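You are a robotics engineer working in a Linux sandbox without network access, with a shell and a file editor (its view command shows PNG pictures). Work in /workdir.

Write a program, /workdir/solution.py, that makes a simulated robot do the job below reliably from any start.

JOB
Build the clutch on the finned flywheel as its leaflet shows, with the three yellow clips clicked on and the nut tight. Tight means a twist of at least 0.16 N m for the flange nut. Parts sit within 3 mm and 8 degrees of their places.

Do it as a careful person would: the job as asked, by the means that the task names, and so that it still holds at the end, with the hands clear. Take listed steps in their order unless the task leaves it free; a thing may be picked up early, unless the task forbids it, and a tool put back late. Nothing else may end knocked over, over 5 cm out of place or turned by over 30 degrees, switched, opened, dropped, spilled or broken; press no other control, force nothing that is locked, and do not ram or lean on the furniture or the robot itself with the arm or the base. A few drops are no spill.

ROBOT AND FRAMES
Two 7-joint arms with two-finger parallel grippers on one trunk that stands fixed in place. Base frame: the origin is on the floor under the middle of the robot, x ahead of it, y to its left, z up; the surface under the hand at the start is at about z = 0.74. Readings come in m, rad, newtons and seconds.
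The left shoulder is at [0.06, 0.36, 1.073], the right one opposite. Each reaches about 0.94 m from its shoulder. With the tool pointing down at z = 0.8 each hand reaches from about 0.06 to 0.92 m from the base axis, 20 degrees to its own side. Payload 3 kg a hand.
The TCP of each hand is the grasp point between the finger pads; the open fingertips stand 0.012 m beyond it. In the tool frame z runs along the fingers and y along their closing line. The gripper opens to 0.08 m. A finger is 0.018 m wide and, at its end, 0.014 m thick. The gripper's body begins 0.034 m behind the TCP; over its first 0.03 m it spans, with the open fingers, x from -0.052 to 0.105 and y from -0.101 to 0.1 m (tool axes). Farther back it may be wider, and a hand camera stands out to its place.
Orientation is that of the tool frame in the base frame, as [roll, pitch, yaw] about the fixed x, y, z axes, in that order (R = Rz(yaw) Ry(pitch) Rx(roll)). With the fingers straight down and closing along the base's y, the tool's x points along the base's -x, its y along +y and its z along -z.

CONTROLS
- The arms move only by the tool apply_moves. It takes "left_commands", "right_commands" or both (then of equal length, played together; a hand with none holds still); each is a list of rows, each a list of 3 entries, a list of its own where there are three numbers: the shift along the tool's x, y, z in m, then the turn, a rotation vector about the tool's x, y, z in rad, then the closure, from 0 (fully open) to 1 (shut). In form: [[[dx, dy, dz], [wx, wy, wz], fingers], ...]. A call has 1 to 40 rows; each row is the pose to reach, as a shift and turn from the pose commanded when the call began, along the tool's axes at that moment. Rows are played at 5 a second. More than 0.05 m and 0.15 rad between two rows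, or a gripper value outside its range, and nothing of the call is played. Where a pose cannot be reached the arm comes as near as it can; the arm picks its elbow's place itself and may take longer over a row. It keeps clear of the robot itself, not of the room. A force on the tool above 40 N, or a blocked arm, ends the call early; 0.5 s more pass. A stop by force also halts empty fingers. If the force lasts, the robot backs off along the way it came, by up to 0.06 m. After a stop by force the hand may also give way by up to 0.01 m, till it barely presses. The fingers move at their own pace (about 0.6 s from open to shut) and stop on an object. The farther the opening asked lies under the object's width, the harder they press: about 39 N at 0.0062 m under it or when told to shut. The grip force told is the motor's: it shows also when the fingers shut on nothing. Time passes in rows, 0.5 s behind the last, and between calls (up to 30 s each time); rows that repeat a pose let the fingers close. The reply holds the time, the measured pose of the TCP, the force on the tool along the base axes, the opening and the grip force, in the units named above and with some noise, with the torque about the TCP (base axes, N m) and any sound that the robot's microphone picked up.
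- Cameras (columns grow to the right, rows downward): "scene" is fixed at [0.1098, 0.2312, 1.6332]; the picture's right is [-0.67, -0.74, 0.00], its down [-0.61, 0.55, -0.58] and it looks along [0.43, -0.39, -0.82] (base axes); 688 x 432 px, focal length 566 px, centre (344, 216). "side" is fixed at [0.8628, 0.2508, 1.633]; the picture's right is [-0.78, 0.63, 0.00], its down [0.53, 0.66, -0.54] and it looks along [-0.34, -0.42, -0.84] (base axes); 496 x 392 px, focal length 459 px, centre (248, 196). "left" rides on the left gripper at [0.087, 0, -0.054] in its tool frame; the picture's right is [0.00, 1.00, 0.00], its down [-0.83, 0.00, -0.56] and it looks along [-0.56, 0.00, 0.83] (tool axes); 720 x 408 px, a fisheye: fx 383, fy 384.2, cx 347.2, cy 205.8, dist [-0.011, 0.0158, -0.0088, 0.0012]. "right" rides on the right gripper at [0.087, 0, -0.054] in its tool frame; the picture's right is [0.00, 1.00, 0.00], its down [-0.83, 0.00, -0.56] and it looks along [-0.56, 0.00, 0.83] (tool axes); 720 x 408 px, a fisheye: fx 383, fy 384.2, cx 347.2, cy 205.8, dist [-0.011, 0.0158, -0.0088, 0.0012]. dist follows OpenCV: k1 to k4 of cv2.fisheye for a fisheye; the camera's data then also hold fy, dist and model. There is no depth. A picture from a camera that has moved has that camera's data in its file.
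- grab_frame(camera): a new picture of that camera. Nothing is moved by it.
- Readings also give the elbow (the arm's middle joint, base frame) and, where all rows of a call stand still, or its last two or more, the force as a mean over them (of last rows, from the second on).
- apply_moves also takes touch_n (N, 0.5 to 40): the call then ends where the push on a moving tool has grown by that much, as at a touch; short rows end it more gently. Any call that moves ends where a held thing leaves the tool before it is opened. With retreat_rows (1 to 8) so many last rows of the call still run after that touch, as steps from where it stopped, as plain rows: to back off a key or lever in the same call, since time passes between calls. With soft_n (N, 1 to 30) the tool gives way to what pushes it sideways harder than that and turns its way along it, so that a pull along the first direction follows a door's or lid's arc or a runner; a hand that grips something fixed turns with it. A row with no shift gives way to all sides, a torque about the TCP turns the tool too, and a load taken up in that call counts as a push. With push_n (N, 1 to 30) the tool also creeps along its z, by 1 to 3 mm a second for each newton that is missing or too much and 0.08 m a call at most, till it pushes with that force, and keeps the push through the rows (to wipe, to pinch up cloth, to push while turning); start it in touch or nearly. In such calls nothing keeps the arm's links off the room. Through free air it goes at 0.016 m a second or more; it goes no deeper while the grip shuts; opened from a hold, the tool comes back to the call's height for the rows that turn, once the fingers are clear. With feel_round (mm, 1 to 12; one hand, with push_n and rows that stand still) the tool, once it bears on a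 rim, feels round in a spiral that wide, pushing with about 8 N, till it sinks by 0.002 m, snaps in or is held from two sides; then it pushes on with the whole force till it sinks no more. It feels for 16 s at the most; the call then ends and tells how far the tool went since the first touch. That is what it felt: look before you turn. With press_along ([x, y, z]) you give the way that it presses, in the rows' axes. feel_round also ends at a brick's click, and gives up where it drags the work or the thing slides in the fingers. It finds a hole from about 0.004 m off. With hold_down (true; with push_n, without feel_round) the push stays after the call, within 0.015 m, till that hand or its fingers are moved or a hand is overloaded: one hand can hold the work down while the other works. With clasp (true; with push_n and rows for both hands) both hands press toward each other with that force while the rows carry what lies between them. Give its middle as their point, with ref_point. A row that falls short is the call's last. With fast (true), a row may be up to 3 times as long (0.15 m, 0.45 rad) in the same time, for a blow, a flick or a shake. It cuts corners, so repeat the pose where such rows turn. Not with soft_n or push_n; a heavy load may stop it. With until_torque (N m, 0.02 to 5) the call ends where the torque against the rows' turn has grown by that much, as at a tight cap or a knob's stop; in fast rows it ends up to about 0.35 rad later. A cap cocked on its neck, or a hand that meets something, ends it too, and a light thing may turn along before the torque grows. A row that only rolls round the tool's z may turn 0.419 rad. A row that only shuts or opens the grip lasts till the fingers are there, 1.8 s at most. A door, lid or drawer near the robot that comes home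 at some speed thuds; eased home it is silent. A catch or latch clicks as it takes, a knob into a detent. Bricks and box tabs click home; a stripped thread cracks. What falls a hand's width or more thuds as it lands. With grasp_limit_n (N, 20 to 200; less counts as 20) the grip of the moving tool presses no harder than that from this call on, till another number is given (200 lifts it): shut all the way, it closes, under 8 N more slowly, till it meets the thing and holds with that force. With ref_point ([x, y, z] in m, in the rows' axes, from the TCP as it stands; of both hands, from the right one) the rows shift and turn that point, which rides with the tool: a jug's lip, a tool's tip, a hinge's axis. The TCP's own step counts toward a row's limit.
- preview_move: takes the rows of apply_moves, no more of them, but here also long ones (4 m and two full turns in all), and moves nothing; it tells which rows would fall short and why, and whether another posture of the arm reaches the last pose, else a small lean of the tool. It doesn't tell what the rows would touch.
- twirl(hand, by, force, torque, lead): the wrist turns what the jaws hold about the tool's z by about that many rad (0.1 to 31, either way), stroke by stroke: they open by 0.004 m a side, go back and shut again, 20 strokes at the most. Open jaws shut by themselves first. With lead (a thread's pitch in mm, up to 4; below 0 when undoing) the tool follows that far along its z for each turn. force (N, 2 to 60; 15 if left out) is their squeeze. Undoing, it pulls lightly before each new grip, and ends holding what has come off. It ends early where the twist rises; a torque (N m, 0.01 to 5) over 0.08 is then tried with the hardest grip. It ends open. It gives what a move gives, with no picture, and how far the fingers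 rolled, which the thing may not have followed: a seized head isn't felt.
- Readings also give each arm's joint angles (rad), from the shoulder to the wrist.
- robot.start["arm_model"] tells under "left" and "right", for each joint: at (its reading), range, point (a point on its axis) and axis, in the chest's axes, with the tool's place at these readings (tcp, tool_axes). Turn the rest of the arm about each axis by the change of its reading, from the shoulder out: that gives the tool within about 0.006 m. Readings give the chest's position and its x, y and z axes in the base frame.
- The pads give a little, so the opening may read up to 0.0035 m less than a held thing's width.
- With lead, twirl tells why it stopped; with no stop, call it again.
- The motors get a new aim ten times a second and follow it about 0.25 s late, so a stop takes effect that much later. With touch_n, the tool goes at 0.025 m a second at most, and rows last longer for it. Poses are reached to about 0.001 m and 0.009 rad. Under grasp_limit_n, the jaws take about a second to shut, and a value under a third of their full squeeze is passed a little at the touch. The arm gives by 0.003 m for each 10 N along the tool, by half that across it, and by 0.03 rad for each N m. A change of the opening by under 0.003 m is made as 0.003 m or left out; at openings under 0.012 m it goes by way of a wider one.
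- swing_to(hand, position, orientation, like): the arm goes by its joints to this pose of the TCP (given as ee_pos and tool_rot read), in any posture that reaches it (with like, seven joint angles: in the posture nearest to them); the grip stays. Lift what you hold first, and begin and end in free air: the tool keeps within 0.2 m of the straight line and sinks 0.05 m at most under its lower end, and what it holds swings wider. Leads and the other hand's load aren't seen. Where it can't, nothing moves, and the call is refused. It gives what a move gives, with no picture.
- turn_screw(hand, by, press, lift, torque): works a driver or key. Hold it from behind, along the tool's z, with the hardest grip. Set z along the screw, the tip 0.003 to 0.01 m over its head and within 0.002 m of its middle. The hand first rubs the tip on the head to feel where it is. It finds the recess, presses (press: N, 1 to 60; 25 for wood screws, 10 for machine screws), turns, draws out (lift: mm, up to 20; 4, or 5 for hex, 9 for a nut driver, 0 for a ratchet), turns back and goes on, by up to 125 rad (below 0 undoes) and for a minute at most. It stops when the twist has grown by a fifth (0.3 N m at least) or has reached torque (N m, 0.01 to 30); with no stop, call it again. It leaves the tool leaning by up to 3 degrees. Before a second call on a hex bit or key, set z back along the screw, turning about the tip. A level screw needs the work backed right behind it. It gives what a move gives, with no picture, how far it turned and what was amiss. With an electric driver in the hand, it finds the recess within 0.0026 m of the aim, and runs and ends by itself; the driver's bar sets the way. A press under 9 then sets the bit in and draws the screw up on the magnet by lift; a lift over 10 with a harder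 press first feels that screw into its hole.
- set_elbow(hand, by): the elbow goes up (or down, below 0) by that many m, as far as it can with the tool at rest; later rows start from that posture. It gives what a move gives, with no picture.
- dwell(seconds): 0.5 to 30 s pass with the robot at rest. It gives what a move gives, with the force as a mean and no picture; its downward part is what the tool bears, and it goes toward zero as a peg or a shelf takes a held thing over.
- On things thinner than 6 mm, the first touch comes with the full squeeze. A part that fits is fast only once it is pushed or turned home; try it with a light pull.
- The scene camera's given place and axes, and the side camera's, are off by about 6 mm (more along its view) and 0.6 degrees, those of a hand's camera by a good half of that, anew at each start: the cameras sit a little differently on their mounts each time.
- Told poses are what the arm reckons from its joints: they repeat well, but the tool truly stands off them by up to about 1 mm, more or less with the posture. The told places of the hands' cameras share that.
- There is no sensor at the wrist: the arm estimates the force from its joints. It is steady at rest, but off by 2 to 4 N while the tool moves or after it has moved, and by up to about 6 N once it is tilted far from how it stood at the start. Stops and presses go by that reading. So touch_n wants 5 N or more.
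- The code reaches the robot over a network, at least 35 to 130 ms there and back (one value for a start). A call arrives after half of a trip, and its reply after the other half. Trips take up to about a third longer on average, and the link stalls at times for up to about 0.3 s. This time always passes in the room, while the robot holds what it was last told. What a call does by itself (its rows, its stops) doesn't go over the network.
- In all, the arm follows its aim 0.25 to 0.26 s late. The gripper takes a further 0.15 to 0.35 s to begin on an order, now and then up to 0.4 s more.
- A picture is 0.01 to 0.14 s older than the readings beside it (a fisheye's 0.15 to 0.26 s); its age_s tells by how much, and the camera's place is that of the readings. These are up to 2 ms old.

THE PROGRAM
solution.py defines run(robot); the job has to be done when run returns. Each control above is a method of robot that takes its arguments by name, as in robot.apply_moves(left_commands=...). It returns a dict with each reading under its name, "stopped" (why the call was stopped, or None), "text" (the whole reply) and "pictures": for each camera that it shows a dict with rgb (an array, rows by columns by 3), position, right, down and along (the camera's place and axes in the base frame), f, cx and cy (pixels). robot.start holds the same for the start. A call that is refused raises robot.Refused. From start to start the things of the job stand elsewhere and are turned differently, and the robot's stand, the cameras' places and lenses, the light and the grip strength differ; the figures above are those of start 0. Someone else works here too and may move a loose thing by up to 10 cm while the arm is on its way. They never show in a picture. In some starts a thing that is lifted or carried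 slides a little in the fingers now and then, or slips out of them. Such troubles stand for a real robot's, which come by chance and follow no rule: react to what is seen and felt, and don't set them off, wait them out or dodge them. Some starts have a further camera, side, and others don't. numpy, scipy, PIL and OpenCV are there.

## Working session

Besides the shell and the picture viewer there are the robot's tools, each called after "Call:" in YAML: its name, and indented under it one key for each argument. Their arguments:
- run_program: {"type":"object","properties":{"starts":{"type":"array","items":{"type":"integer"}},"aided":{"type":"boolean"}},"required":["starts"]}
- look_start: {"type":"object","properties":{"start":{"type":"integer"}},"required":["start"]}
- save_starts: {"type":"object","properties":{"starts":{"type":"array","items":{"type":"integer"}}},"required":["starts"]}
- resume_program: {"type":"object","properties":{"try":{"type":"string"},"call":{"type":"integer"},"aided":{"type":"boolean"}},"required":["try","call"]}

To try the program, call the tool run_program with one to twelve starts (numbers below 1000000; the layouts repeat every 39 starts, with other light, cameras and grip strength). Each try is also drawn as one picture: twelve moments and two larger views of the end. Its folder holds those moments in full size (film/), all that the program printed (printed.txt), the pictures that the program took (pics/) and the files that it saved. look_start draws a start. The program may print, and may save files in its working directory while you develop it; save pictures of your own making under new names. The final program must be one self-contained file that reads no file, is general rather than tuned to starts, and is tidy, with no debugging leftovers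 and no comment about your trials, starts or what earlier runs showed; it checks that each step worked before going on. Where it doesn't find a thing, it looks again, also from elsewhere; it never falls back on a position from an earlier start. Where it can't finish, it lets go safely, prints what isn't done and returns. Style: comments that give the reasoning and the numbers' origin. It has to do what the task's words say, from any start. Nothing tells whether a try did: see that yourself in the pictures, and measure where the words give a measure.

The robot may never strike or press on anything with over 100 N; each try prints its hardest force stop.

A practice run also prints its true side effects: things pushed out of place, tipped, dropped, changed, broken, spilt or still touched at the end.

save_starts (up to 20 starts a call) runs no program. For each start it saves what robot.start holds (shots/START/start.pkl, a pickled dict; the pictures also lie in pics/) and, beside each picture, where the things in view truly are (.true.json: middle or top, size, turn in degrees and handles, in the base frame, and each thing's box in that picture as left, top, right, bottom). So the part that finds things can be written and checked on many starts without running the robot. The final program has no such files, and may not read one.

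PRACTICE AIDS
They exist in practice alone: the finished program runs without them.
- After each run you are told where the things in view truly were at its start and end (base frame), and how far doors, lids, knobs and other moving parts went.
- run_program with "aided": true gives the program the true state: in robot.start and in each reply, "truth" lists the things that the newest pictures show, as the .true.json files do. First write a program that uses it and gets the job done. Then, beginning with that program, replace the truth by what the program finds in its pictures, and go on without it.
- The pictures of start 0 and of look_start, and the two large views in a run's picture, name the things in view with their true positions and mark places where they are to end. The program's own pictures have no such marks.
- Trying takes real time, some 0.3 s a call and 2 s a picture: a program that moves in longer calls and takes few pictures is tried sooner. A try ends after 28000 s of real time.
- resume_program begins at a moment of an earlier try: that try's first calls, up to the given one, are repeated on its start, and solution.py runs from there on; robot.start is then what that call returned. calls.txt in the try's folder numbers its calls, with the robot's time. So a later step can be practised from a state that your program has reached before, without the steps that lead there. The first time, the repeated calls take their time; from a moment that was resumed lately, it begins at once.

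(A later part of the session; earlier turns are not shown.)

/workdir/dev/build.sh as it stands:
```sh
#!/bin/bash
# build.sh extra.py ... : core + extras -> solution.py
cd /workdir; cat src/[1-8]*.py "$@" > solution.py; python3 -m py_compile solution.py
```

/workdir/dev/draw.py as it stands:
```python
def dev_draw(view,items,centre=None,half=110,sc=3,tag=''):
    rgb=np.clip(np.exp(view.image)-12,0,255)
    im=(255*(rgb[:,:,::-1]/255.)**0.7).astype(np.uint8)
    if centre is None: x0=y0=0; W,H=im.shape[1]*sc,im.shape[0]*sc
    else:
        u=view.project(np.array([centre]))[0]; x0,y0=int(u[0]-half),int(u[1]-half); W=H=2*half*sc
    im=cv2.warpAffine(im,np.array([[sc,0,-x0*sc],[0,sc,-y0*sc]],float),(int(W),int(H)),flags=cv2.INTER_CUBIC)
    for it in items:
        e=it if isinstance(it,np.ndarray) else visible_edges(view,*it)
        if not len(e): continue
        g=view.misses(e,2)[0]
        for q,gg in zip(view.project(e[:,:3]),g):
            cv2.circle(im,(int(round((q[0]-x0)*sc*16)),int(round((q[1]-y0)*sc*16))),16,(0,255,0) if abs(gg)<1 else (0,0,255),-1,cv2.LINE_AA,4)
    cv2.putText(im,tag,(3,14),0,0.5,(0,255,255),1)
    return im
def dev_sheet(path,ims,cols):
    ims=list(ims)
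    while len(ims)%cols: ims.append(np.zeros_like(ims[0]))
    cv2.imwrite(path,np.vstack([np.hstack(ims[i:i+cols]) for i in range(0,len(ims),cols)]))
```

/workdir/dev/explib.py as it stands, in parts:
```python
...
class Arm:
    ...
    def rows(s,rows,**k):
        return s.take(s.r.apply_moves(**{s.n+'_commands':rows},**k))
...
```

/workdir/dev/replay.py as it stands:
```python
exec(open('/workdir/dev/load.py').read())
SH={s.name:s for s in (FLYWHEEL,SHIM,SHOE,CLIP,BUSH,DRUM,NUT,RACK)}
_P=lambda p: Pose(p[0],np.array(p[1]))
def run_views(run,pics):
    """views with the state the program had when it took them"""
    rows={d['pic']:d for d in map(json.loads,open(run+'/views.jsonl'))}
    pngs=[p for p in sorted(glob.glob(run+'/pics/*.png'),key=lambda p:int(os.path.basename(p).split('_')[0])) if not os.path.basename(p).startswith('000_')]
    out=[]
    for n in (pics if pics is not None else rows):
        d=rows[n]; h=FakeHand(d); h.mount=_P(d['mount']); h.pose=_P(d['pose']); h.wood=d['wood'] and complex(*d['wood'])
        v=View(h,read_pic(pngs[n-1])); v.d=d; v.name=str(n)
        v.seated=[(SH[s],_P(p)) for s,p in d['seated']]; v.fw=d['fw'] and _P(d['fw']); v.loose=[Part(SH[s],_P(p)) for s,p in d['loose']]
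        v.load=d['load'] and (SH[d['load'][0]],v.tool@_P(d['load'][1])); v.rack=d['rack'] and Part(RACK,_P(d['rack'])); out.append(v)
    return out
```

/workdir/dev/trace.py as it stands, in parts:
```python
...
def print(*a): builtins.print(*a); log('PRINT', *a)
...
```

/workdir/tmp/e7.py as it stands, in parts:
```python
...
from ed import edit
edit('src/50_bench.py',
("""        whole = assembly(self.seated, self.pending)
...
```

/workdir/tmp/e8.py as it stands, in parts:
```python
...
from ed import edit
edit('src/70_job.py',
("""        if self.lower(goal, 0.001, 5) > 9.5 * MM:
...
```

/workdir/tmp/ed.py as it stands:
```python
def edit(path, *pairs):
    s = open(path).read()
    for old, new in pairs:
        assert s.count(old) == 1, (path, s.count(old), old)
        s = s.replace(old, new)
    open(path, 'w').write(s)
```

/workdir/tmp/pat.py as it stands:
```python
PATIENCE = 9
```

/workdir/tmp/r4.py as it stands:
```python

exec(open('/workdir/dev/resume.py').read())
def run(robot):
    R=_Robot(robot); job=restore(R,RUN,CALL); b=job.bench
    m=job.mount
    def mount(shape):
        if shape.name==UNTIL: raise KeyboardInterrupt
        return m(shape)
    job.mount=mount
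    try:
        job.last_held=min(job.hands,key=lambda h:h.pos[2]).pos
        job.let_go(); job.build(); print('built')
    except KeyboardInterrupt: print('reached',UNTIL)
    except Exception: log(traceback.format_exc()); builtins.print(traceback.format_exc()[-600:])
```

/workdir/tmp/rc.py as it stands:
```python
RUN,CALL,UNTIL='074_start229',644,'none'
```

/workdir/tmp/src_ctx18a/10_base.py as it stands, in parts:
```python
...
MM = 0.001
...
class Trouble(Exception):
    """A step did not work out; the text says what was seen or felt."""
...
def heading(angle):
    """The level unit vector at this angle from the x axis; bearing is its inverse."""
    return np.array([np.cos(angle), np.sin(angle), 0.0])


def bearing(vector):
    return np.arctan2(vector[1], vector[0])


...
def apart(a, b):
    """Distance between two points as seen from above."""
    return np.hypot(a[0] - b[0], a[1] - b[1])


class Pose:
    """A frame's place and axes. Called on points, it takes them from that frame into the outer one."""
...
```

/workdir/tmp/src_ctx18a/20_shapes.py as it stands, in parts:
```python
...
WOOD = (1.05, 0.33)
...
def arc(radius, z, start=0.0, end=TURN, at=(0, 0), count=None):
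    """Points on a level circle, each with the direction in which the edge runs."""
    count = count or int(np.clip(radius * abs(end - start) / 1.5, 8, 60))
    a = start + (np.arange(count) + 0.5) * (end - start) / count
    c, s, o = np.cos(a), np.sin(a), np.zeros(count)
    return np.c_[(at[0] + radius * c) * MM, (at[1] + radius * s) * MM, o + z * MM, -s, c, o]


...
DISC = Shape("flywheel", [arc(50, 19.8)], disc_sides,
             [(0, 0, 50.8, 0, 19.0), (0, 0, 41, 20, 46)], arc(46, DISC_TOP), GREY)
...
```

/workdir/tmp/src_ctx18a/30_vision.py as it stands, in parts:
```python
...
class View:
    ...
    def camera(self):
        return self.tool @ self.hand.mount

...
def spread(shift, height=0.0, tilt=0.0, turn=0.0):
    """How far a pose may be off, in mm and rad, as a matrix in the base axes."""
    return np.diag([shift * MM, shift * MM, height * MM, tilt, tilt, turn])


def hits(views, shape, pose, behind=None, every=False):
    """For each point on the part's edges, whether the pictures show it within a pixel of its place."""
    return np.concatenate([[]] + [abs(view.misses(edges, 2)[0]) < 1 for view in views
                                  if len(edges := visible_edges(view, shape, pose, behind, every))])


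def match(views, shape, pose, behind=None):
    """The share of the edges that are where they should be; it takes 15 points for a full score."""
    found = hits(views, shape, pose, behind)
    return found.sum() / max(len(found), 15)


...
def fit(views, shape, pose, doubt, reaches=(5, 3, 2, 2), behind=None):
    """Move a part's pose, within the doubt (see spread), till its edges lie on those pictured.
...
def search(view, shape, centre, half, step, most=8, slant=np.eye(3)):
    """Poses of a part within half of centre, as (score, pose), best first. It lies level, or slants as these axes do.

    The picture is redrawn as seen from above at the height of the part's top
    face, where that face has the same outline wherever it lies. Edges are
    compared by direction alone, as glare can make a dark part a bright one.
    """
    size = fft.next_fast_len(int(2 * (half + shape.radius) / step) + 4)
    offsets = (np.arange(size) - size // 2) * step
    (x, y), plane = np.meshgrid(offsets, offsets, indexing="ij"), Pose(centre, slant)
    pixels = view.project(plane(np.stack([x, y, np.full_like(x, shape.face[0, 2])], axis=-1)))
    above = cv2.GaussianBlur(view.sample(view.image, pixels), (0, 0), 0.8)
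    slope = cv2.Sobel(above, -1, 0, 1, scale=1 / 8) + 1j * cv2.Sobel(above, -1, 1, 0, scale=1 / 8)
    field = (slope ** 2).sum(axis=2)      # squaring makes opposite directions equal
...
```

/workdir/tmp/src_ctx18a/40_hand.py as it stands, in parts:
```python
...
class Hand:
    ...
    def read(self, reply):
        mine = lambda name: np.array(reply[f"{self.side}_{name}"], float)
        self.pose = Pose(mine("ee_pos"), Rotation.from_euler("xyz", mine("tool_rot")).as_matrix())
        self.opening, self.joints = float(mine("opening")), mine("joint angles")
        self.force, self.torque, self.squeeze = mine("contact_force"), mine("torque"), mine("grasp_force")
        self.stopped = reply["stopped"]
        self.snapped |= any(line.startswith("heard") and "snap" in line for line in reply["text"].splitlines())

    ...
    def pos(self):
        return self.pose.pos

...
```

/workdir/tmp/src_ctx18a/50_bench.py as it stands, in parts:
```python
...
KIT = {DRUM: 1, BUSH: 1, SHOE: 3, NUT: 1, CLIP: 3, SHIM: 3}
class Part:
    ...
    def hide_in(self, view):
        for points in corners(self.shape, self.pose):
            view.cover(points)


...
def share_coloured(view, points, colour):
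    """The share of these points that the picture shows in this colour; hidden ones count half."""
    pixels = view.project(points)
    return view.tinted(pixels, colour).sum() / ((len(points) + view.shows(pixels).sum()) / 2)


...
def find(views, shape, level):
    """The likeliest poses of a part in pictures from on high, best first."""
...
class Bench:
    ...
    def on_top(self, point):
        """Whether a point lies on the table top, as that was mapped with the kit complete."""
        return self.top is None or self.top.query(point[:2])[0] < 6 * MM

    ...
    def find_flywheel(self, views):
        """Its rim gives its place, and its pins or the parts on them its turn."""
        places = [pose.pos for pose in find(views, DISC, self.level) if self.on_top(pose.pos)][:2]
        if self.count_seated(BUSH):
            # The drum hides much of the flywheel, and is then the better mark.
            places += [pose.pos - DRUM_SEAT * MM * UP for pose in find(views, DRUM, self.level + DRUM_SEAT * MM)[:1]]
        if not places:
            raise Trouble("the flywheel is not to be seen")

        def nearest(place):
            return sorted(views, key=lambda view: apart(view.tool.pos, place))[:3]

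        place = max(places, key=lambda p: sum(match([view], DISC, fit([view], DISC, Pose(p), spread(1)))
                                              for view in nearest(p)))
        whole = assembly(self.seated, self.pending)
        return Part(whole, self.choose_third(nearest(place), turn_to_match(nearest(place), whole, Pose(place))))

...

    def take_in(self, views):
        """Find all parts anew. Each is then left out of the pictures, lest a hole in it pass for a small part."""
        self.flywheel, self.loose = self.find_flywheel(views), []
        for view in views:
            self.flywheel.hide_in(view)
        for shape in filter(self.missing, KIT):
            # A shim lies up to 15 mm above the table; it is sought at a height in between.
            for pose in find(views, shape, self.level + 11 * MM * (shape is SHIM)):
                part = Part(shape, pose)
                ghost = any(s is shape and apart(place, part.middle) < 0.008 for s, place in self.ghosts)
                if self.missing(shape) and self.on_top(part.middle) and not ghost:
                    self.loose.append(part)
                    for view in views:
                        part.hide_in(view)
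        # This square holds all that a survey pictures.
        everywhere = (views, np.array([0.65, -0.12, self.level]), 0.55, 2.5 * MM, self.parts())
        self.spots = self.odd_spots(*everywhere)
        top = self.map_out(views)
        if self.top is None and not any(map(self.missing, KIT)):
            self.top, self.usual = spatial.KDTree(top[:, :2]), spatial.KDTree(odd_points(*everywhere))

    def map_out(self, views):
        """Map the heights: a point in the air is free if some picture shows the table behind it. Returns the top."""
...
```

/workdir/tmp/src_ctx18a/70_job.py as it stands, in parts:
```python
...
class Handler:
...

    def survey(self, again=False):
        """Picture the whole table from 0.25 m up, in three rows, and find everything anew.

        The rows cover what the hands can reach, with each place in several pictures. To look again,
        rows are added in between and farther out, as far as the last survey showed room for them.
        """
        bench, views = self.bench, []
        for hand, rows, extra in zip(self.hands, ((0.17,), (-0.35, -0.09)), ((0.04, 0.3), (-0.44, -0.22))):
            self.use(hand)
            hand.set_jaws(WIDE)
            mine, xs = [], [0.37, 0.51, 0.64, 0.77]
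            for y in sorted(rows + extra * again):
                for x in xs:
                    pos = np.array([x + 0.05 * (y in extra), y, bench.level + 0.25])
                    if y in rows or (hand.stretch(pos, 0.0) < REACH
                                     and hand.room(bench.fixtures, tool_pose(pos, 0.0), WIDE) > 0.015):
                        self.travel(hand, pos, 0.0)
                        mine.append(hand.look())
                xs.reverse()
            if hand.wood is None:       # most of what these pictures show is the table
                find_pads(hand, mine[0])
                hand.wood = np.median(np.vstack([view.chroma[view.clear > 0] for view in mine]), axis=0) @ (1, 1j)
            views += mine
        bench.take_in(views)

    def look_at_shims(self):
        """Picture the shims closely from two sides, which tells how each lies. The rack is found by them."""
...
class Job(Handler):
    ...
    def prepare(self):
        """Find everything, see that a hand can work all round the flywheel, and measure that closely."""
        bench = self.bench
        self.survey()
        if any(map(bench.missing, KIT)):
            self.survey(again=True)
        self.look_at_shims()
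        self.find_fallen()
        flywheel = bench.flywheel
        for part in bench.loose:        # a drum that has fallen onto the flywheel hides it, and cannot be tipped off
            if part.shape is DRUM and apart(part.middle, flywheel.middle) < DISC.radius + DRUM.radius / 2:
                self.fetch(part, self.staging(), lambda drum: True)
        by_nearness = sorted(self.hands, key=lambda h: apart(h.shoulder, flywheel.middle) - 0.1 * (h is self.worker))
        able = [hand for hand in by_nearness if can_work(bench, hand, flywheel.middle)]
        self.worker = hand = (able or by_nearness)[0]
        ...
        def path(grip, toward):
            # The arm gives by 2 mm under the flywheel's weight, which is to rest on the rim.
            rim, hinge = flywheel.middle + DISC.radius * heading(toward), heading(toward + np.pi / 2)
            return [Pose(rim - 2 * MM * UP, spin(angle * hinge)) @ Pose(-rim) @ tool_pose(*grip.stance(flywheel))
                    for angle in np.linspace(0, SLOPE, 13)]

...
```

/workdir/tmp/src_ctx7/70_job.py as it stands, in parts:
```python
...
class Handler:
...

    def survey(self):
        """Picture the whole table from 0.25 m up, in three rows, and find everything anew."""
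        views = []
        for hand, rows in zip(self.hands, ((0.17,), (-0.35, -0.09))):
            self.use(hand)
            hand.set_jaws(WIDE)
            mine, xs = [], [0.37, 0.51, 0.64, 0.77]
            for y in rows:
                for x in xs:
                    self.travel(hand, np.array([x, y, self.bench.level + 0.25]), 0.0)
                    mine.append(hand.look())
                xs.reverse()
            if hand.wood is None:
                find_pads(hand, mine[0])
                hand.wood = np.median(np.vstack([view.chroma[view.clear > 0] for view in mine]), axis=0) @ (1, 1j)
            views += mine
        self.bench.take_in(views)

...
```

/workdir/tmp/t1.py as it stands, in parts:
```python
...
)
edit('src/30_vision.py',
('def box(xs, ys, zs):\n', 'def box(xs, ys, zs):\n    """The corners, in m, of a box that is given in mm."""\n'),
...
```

View /workdir/tmp/v.png

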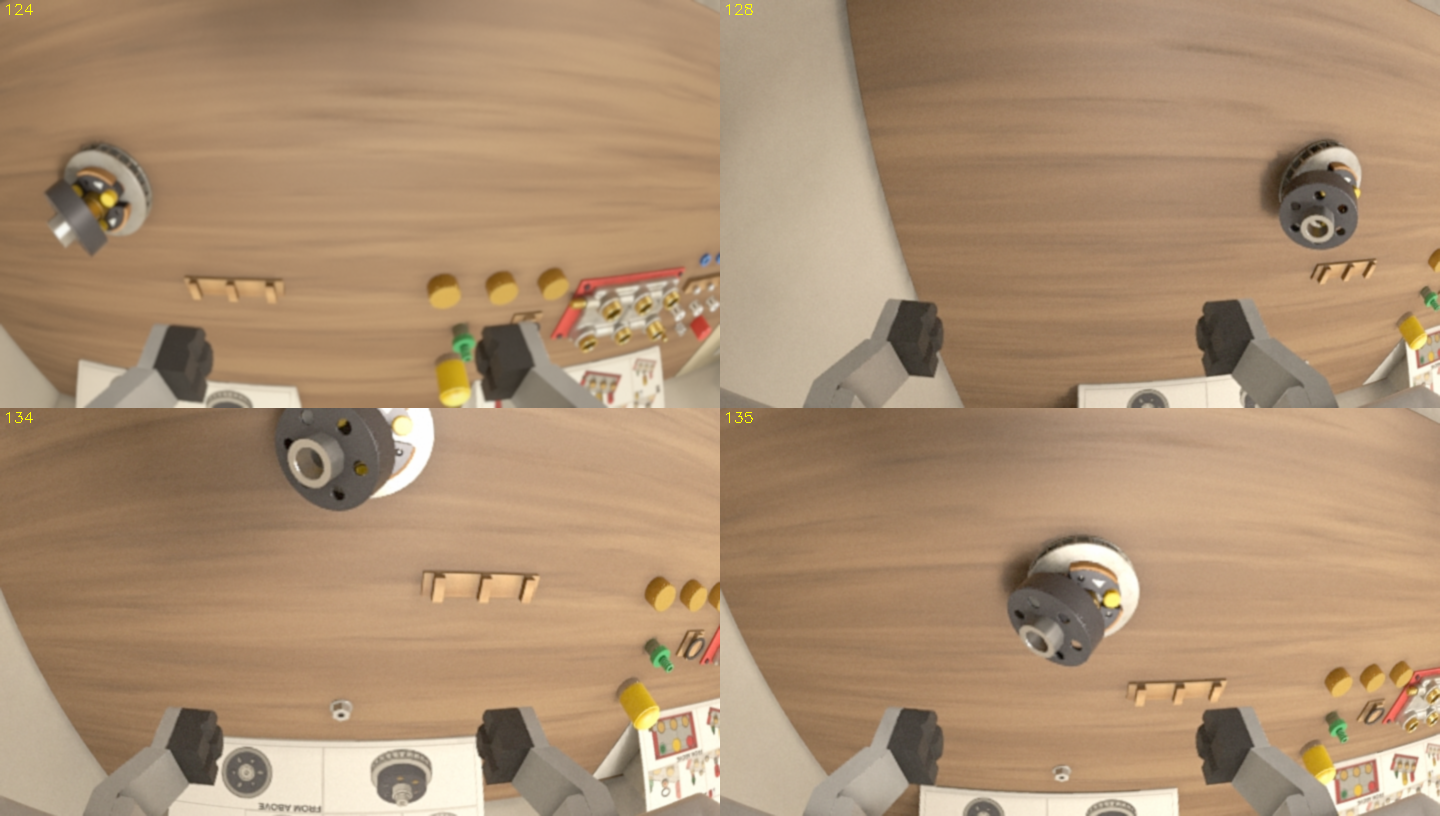

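```bash
cd /workdir && cat dev/load.py | head -30; cat > tmp/e1.py <<'E'
exec(open('/workdir/dev/replay.py').read())
vs=run_views('runs/077_start249',range(124,136)); level=vs[0].d['level']
shape=DISC
for view in vs:
    ahead = view.camera.pos + 0.13 * heading(bearing(view.camera.axes[:, 2]))
    for score, pose in search(view, shape, np.append(ahead[:2], level), 0.24, max(MM, shape.radius / 30), 10):
        pose = fit([view], shape, pose, spread(2, turn=0.05), (3, 2, 2))
        around = arc(shape.radius / MM + 8, 0)[:, :3] + pose(shape.middle)
        print(view.name, (pose.pos[:2]/MM).round(), 'score %.2f match %.2f col %.2f wood %.2f'%(score,match([view],shape,pose),share_coloured(view,pose(shape.skin),shape.colour),share_coloured(view,around,WOOD)))
p=vs[0].fw
print([ (v.name, round(match([v],DISC,fit([v],DISC,Pose(p.pos),spread(1))),2), len(hits([v],DISC,Pose(p.pos)))) for v in vs])
E
python3 tmp/e1.py
```

```text
import pickle,glob,sys,os,json,time
for f in sorted(glob.glob('/workdir/src/[1-8]*.py'))+['/workdir/dev/draw.py']: exec(compile(open(f).read(),f,'exec'))
np.set_printoptions(suppress=True,linewidth=200,precision=4)
class FakeHand:
    def __init__(s,d): s.told_mount=s.mount=Pose(*map(np.array,d['told'])); s.opening=d['opening']; s.side=d['side']
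def load_views(pattern,hands=None):
    hands={} if hands is None else hands; out=[]
    for f in sorted(glob.glob(pattern)):
        d=pickle.load(open(f,'rb')); h=hands.setdefault(d['side'],FakeHand(d)); h.opening=d['opening']
        if 'mount' in d and not hasattr(h,'own'): h.mount=Pose(*d['mount'])
        h.pose=Pose(d['pos'],d['axes'])
        v=View(h,d['pic']); v.name=os.path.basename(f)[:-4]; v.d=d; out.append(v)
    return out
def read_pic(png):
    j=json.load(open(png[:-4]+'.json')); j['rgb']=cv2.imread(png)[:,:,::-1].copy(); return j
def survey_views(run):
    info=json.load(open(run+'/info.json')); pngs=[p for p in sorted(glob.glob(run+'/pics/*.png')) if '000_' not in p]
    hands={}; out=[]
    for d,png in zip(info['views'],pngs):
        new=d['side'] not in hands; h=hands.setdefault(d['side'],FakeHand(d)); h.opening=d['opening']; pic=read_pic(png)
        h.pose=camera_pose(pic)@Pose(*map(np.array,d['told'])).inverse(); v=View(h,pic); v.name=png[-13:-4]; out.append(v)
    for side in hands:
        mine=[v for v in out if v.hand.side==side]; find_pads(hands[side],min(mine,key=lambda v:v.tool.pos[0])); hands[side].wood=np.median(np.vstack([v.chroma[v.clear>0] for v in mine]),axis=0)@(1,1j)
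    return out,info['things']
SURVEYS=sorted(glob.glob('/workdir/runs/01[78]_start*'))
124 [449. -65.] score 0.55 match 0.46 col 0.73 wood 0.67
125 [459. -69.] score 0.34 match 0.44 col 0.95 wood 0.50
125 [691. 389.] score 0.26 match 0.18 col 0.05 wood 0.77
126 [904. -38.] score 0.36 match 0.45 col 0.81 wood 0.00
126 [862. -38.] score 0.35 match 0.23 col 0.98 wood 0.30
126 [863.  47.] score 0.29 match 0.31 col 1.00 wood 0.52
126 [620. 345.] score 0.26 match 0.10 col 0.00 wood 0.78
126 [708. 405.] score 0.25 match 0.15 col 0.07 wood 0.92
126 [848. 145.] score 0.25 match 0.06 col 0.00 wood 0.88
127 [894. -40.] score 0.47 match 0.39 col 1.00 wood 0.00
127 [983. -47.] score 0.38 match 0.45 col 0.92 wood 0.00
127 [787. 326.] score 0.34 match 0.17 col 0.00 wood 0.87
127 [962. 406.] score 0.32 match 0.08 col 0.53 wood 0.37
127 [887.  49.] score 0.28 match 0.20 col 1.00 wood 0.23
127 [742. 343.] score 0.27 match 0.17 col 0.00 wood 0.75
127 [962. 320.] score 0.25 match 0.02 col 0.00 wood 1.00
127 [857. 145.] score 0.25 match 0.07 col 0.00 wood 0.87
128 [ 449. -111.] score 0.42 match 0.30 col 0.38 wood 0.67
129 [ 464. -113.] score 0.37 match 0.31 col 0.37 wood 0.57
130 [ 863. -198.] score 0.43 match 0.39 col 0.89 wood 0.32
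130 [ 922. -282.] score 0.33 match 0.13 col 0.98 wood 0.02
130 [ 862. -285.] score 0.30 match 0.20 col 0.93 wood 0.43
131 [ 883. -218.] score 0.49 match 0.39 col 1.00 wood 0.10
131 [ 878. -284.] score 0.31 match 0.32 col 0.93 wood 0.18
131 [ 867. -116.] score 0.30 match 0.28 col 1.00 wood 0.27
132 [879. -17.] score 0.56 match 0.27 col 1.00 wood 0.17
132 [ 863. -246.] score 0.49 match 0.32 col 0.88 wood 0.20
132 [ 888. -225.] score 0.48 match 0.36 col 1.00 wood 0.00
132 [ 983. -226.] score 0.47 match 0.49 col 0.88 wood 0.00
132 [ 989. -193.] score 0.39 match 0.40 col 0.97 wood 0.00
132 [1027.  -40.] score 0.38 match 0.31 col 1.00 wood 0.00
132 [1032.  -70.] score 0.34 match 0.38 col 0.97 wood 0.00
132 [990.  77.] score 0.33 match 0.35 col 0.87 wood 0.00
132 [980. -47.] score 0.29 match 0.29 col 1.00 wood 0.00
132 [ 868. -144.] score 0.29 match 0.33 col 1.00 wood 0.27
133 [905. -15.] score 0.52 match 0.57 col 1.00 wood 0.00
133 [ 863. -243.] score 0.44 match 0.47 col 0.87 wood 0.32
133 [ 862. -288.] score 0.28 match 0.38 col 0.80 wood 0.42
134 [467. -94.] score 0.43 match 0.31 col 0.75 wood 0.54
135 [458. -93.] score 0.48 match 0.40 col 0.62 wood 0.42
135 [612.  35.] score 0.26 match 0.28 col 0.00 wood 0.89
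[('124', np.float64(0.89), 142), ('125', np.float64(0.99), 142), ('126', np.float64(0.0), 0), ('127', np.float64(0.0), 0), ('128', np.float64(0.73), 142), ('129', np.float64(0.58), 142), ('130', np.float64(0.0), 0), ('131', np.float64(0.0), 0), ('132', np.float64(0.0), 0), ('133', np.float64(0.0), 0), ('134', np.float64(0.62), 61), ('135', np.float64(0.63), 142)]
```

```bash
cd /workdir && python3 - <<'E'
import sys; sys.path.insert(0,'tmp')
from ed import edit
edit('src/50_bench.py',
('''        """Its rim gives its place, and its pins or the parts on them its turn."""
        places = [pose.pos for pose in find(views, DISC, self.level) if self.on_top(pose.pos)][:2]
''','''        """Its rim gives its place, and its pins or the parts on them its turn. None if it is not seen."""
        def nearest(place):
            return sorted(views, key=lambda view: apart(view.tool.pos, place))[:3]

        def matches(place, views):
            return [match([view], DISC, fit([view], DISC, Pose(place), spread(1))) for view in views]

        places = [pose.pos for pose in find(views, DISC, self.level) if self.on_top(pose.pos)][:2]
'''),
('''        if not places:
            raise Trouble("the flywheel is not to be seen")

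        def nearest(place):
            return sorted(views, key=lambda view: apart(view.tool.pos, place))[:3]

        place = max(places, key=lambda p: sum(match([view], DISC, fit([view], DISC, Pose(p), spread(1)))
                                              for view in nearest(p)))
''','''        # One that hangs aslant misleads the search, though half the rim still shows where it did before.
        if self.flywheel and sorted(matches(self.flywheel.middle, views))[-2] > 0.5:
            places.append(self.flywheel.middle)
        if not places:
            return None
        place = max(places, key=lambda p: sum(matches(p, nearest(p))))
'''),
('''    def take_in(self, views):
        """Find all parts anew. Each is then left out of the pictures, lest a hole in it pass for a small part."""
        self.flywheel, self.loose = self.find_flywheel(views), []
''','''    def take_in(self, views, flywheel):
        """Find all parts anew. Each is then left out of the pictures, lest a hole in it pass for a small part."""
        self.flywheel, self.loose = flywheel, []
'''),
('''            self.flywheel.hide_in(view)
        for shape in filter''','''            flywheel.hide_in(view)
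        for shape in filter'''))
edit('src/70_job.py',
('''    def survey(self, again=False):
        """Picture the whole table from 0.25 m up, in three rows, and find everything anew.
''','''    def survey(self):
        """Find everything anew. If anything is not seen, look again from more places."""
        bench = self.bench
        for again in (False, True):
            views = self.picture_table(again)
            if flywheel := bench.find_flywheel(views):
                bench.take_in(views, flywheel)
                if again or not any(map(bench.missing, KIT)):
                    return
            else:
                bench.map_out(views)
        raise Trouble("the flywheel is not to be seen")

    def picture_table(self, again):
        """Pictures of the whole table from 0.25 m up, in three rows.
'''),
('''        bench.take_in(views)

    def look_at''','''        return views

    def look_at'''),
('''        self.survey()
        if any(map(bench.missing, KIT)):
            self.survey(again=True)
''','''        self.survey()
'''))
edit('src/30_vision.py',
('''    The picture is redrawn as seen from above at the height of the part's top
    face, where that face has the same outline wherever it lies. Edges are
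''','''    The picture is redrawn as seen squarely onto the plane of the part's top
    face, where that face has the same outline wherever it lies. Edges are
'''))
E
grep -n "survey\|take_in\|find_flywheel" dev/*.py | head -20; cat dev/resume.py
```

```text
dev/load.py:16:def survey_views(run):
dev/trace.py:60:_wrap(Handler, 'survey', lambda j, **k: k, lambda r, j, **k: 'fw %s; ' % ps(j.bench.flywheel.pose) + '; '.join('%s %s' % (p.shape.name, mm(p.middle[:2]).round()) for p in j.bench.loose))


# ---- restoring the job's state in a resumed try (set RUN, CALL before) ----
import pickle, glob, os
class _Start:
    def __init__(s, r, start): s.r = r; s.start = start
    def __getattr__(s, k): return getattr(s.r, k)
def restore(robot, run, call):
    SH = {s.name: s for s in (FLYWHEEL, SHIM, SHOE, CLIP, BUSH, DRUM, NUT, RACK)}; P = lambda p: Pose(p[0], np.array(p[1]))
    job = Job(_Start(robot, pickle.load(open('/workdir/shots/0/start.pkl', 'rb'))))
    rows = [json.loads(l) for l in open('/workdir/runs/%s/views.jsonl' % run)]
    before = [d for d in rows if d['call'] <= call]; d = next((d for d in rows if d['call'] > call), rows[-1])
    rep = robot.dwell(seconds=0.5); b = job.bench
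    for h in job.hands:
        h.read(rep); h.take_attitude(); h.closure = float(np.clip(1 - h.opening / WIDE, 0, 1))
        m = [e for e in before + [d] if e['side'] == h.side][-1]; h.mount, h.told_mount = P(m['mount']), P(m['told'])
        w = [e['wood'] for e in rows if e['side'] == h.side and e['wood']]; h.wood = complex(*w[0]) if w else None
    b.level = d['level']; b.seated = [(SH[s], P(p)) for s, p in d['seated']]; b.flywheel = Part(assembly(b.seated), P(d['fw']))
    b.loose = [Part(SH[s], P(p)) for s, p in d['loose']]; b.rack = d['rack'] and Part(RACK, P(d['rack']))
    f = '/workdir/runs/%s/map.npz' % run
    if os.path.exists(f): z = np.load(f); b.fixtures, b.bare = z['fixtures'], z['bare']
    job.worker = job.hands[d['side'] == 'right']; job.calibrated = [job.worker]
    return job
```

```bash
cd /workdir && echo "RUN,CALL,UNTIL='077_start249',543,'none'" > tmp/rc.py; dev/build.sh dev/trace.py tmp/pat.py tmp/rc.py tmp/r4.py; awk 'length>120' src/*.py
```

```text
(no output)
```

Call:
resume_program:
  try: "077_start249"
  call: 543

```text
start 249: the program ran to its end; ended at 1127 s after 307 calls; force stops 0; side effects: none; picture: runs/078_start249/film.png
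truly, at the start (base frame, m): finned flywheel middle [0.459, -0.076, 0.776], turned -97.0 degrees; copper shim middle [0.595, 0.086, 0.756], turned -90.0 degrees; clutch shoe middle [0.504, 0.054, 0.746], turned 71.0 degrees; copper shim middle [0.595, 0.04, 0.756], turned -90.0 degrees; clutch shoe middle [0.717, 0.14, 0.746], turned -133.0 degrees; copper shim middle [0.595, -0.006, 0.756], turned -90.0 degrees; clutch shoe middle [0.564, 0.212, 0.746], turned 116.0 degrees; bronze bush middle [0.671, -0.351, 0.756], turned -73.0 degrees; clutch drum middle [0.497, -0.207, 0.76], turned -93.0 degrees; pivot clip middle [0.731, -0.184, 0.744], turned 63.0 degrees; pivot clip middle [0.62, -0.432, 0.744], turned -11.0 degrees; pivot clip middle [0.645, -0.192, 0.744], turned -133.0 degrees; flange nut middle [0.763, -0.096, 0.747], turned 84.0 degrees; valve cap middle [0.595, 0.281, 0.751], turned -90.0 degrees; valve cap middle [0.595, 0.353, 0.751], turned -90.0 degrees; inlet strainer middle [0.68, 0.32, 0.766], turned -90.0 degrees
truly, at the end (base frame, m): finned flywheel middle [0.464, -0.074, 0.776], turned -120.0 degrees; copper shim middle [0.464, -0.048, 0.761], turned 180.0 degrees; clutch shoe middle [0.45, -0.056, 0.768], turned 90.0 degrees; copper shim middle [0.442, -0.087, 0.761], turned -61.0 degrees; clutch shoe middle [0.486, -0.071, 0.768], turned -29.0 degrees; copper shim middle [0.487, -0.086, 0.761], turned -120.0 degrees; clutch shoe middle [0.455, -0.095, 0.768], turned -152.0 degrees; bronze bush middle [0.464, -0.074, 0.786], turned -91.0 degrees; clutch drum middle [0.465, -0.074, 0.782], turned -60.0 degrees; pivot clip middle [0.464, -0.048, 0.778], turned -15.0 degrees; pivot clip middle [0.442, -0.087, 0.778], turned -147.0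 degrees; flange nut middle [0.464, -0.074, 0.809], turned -106.0 degrees; valve cap middle [0.595, 0.281, 0.751], turned -90.0 degrees
built
```

```bash
cd /workdir && cat > tmp/k2.py <<'E'

KINDS = dict(aside=0.1, flywheel=0.5, near=0.4)
WEIGHTS = [1,1,1,3,3,3,0.7,0.7,0.7,4,10,2]
E
dev/build.sh dev/trace.py tmp/k2.py dev/inject.py
```

```text
(no output)
```

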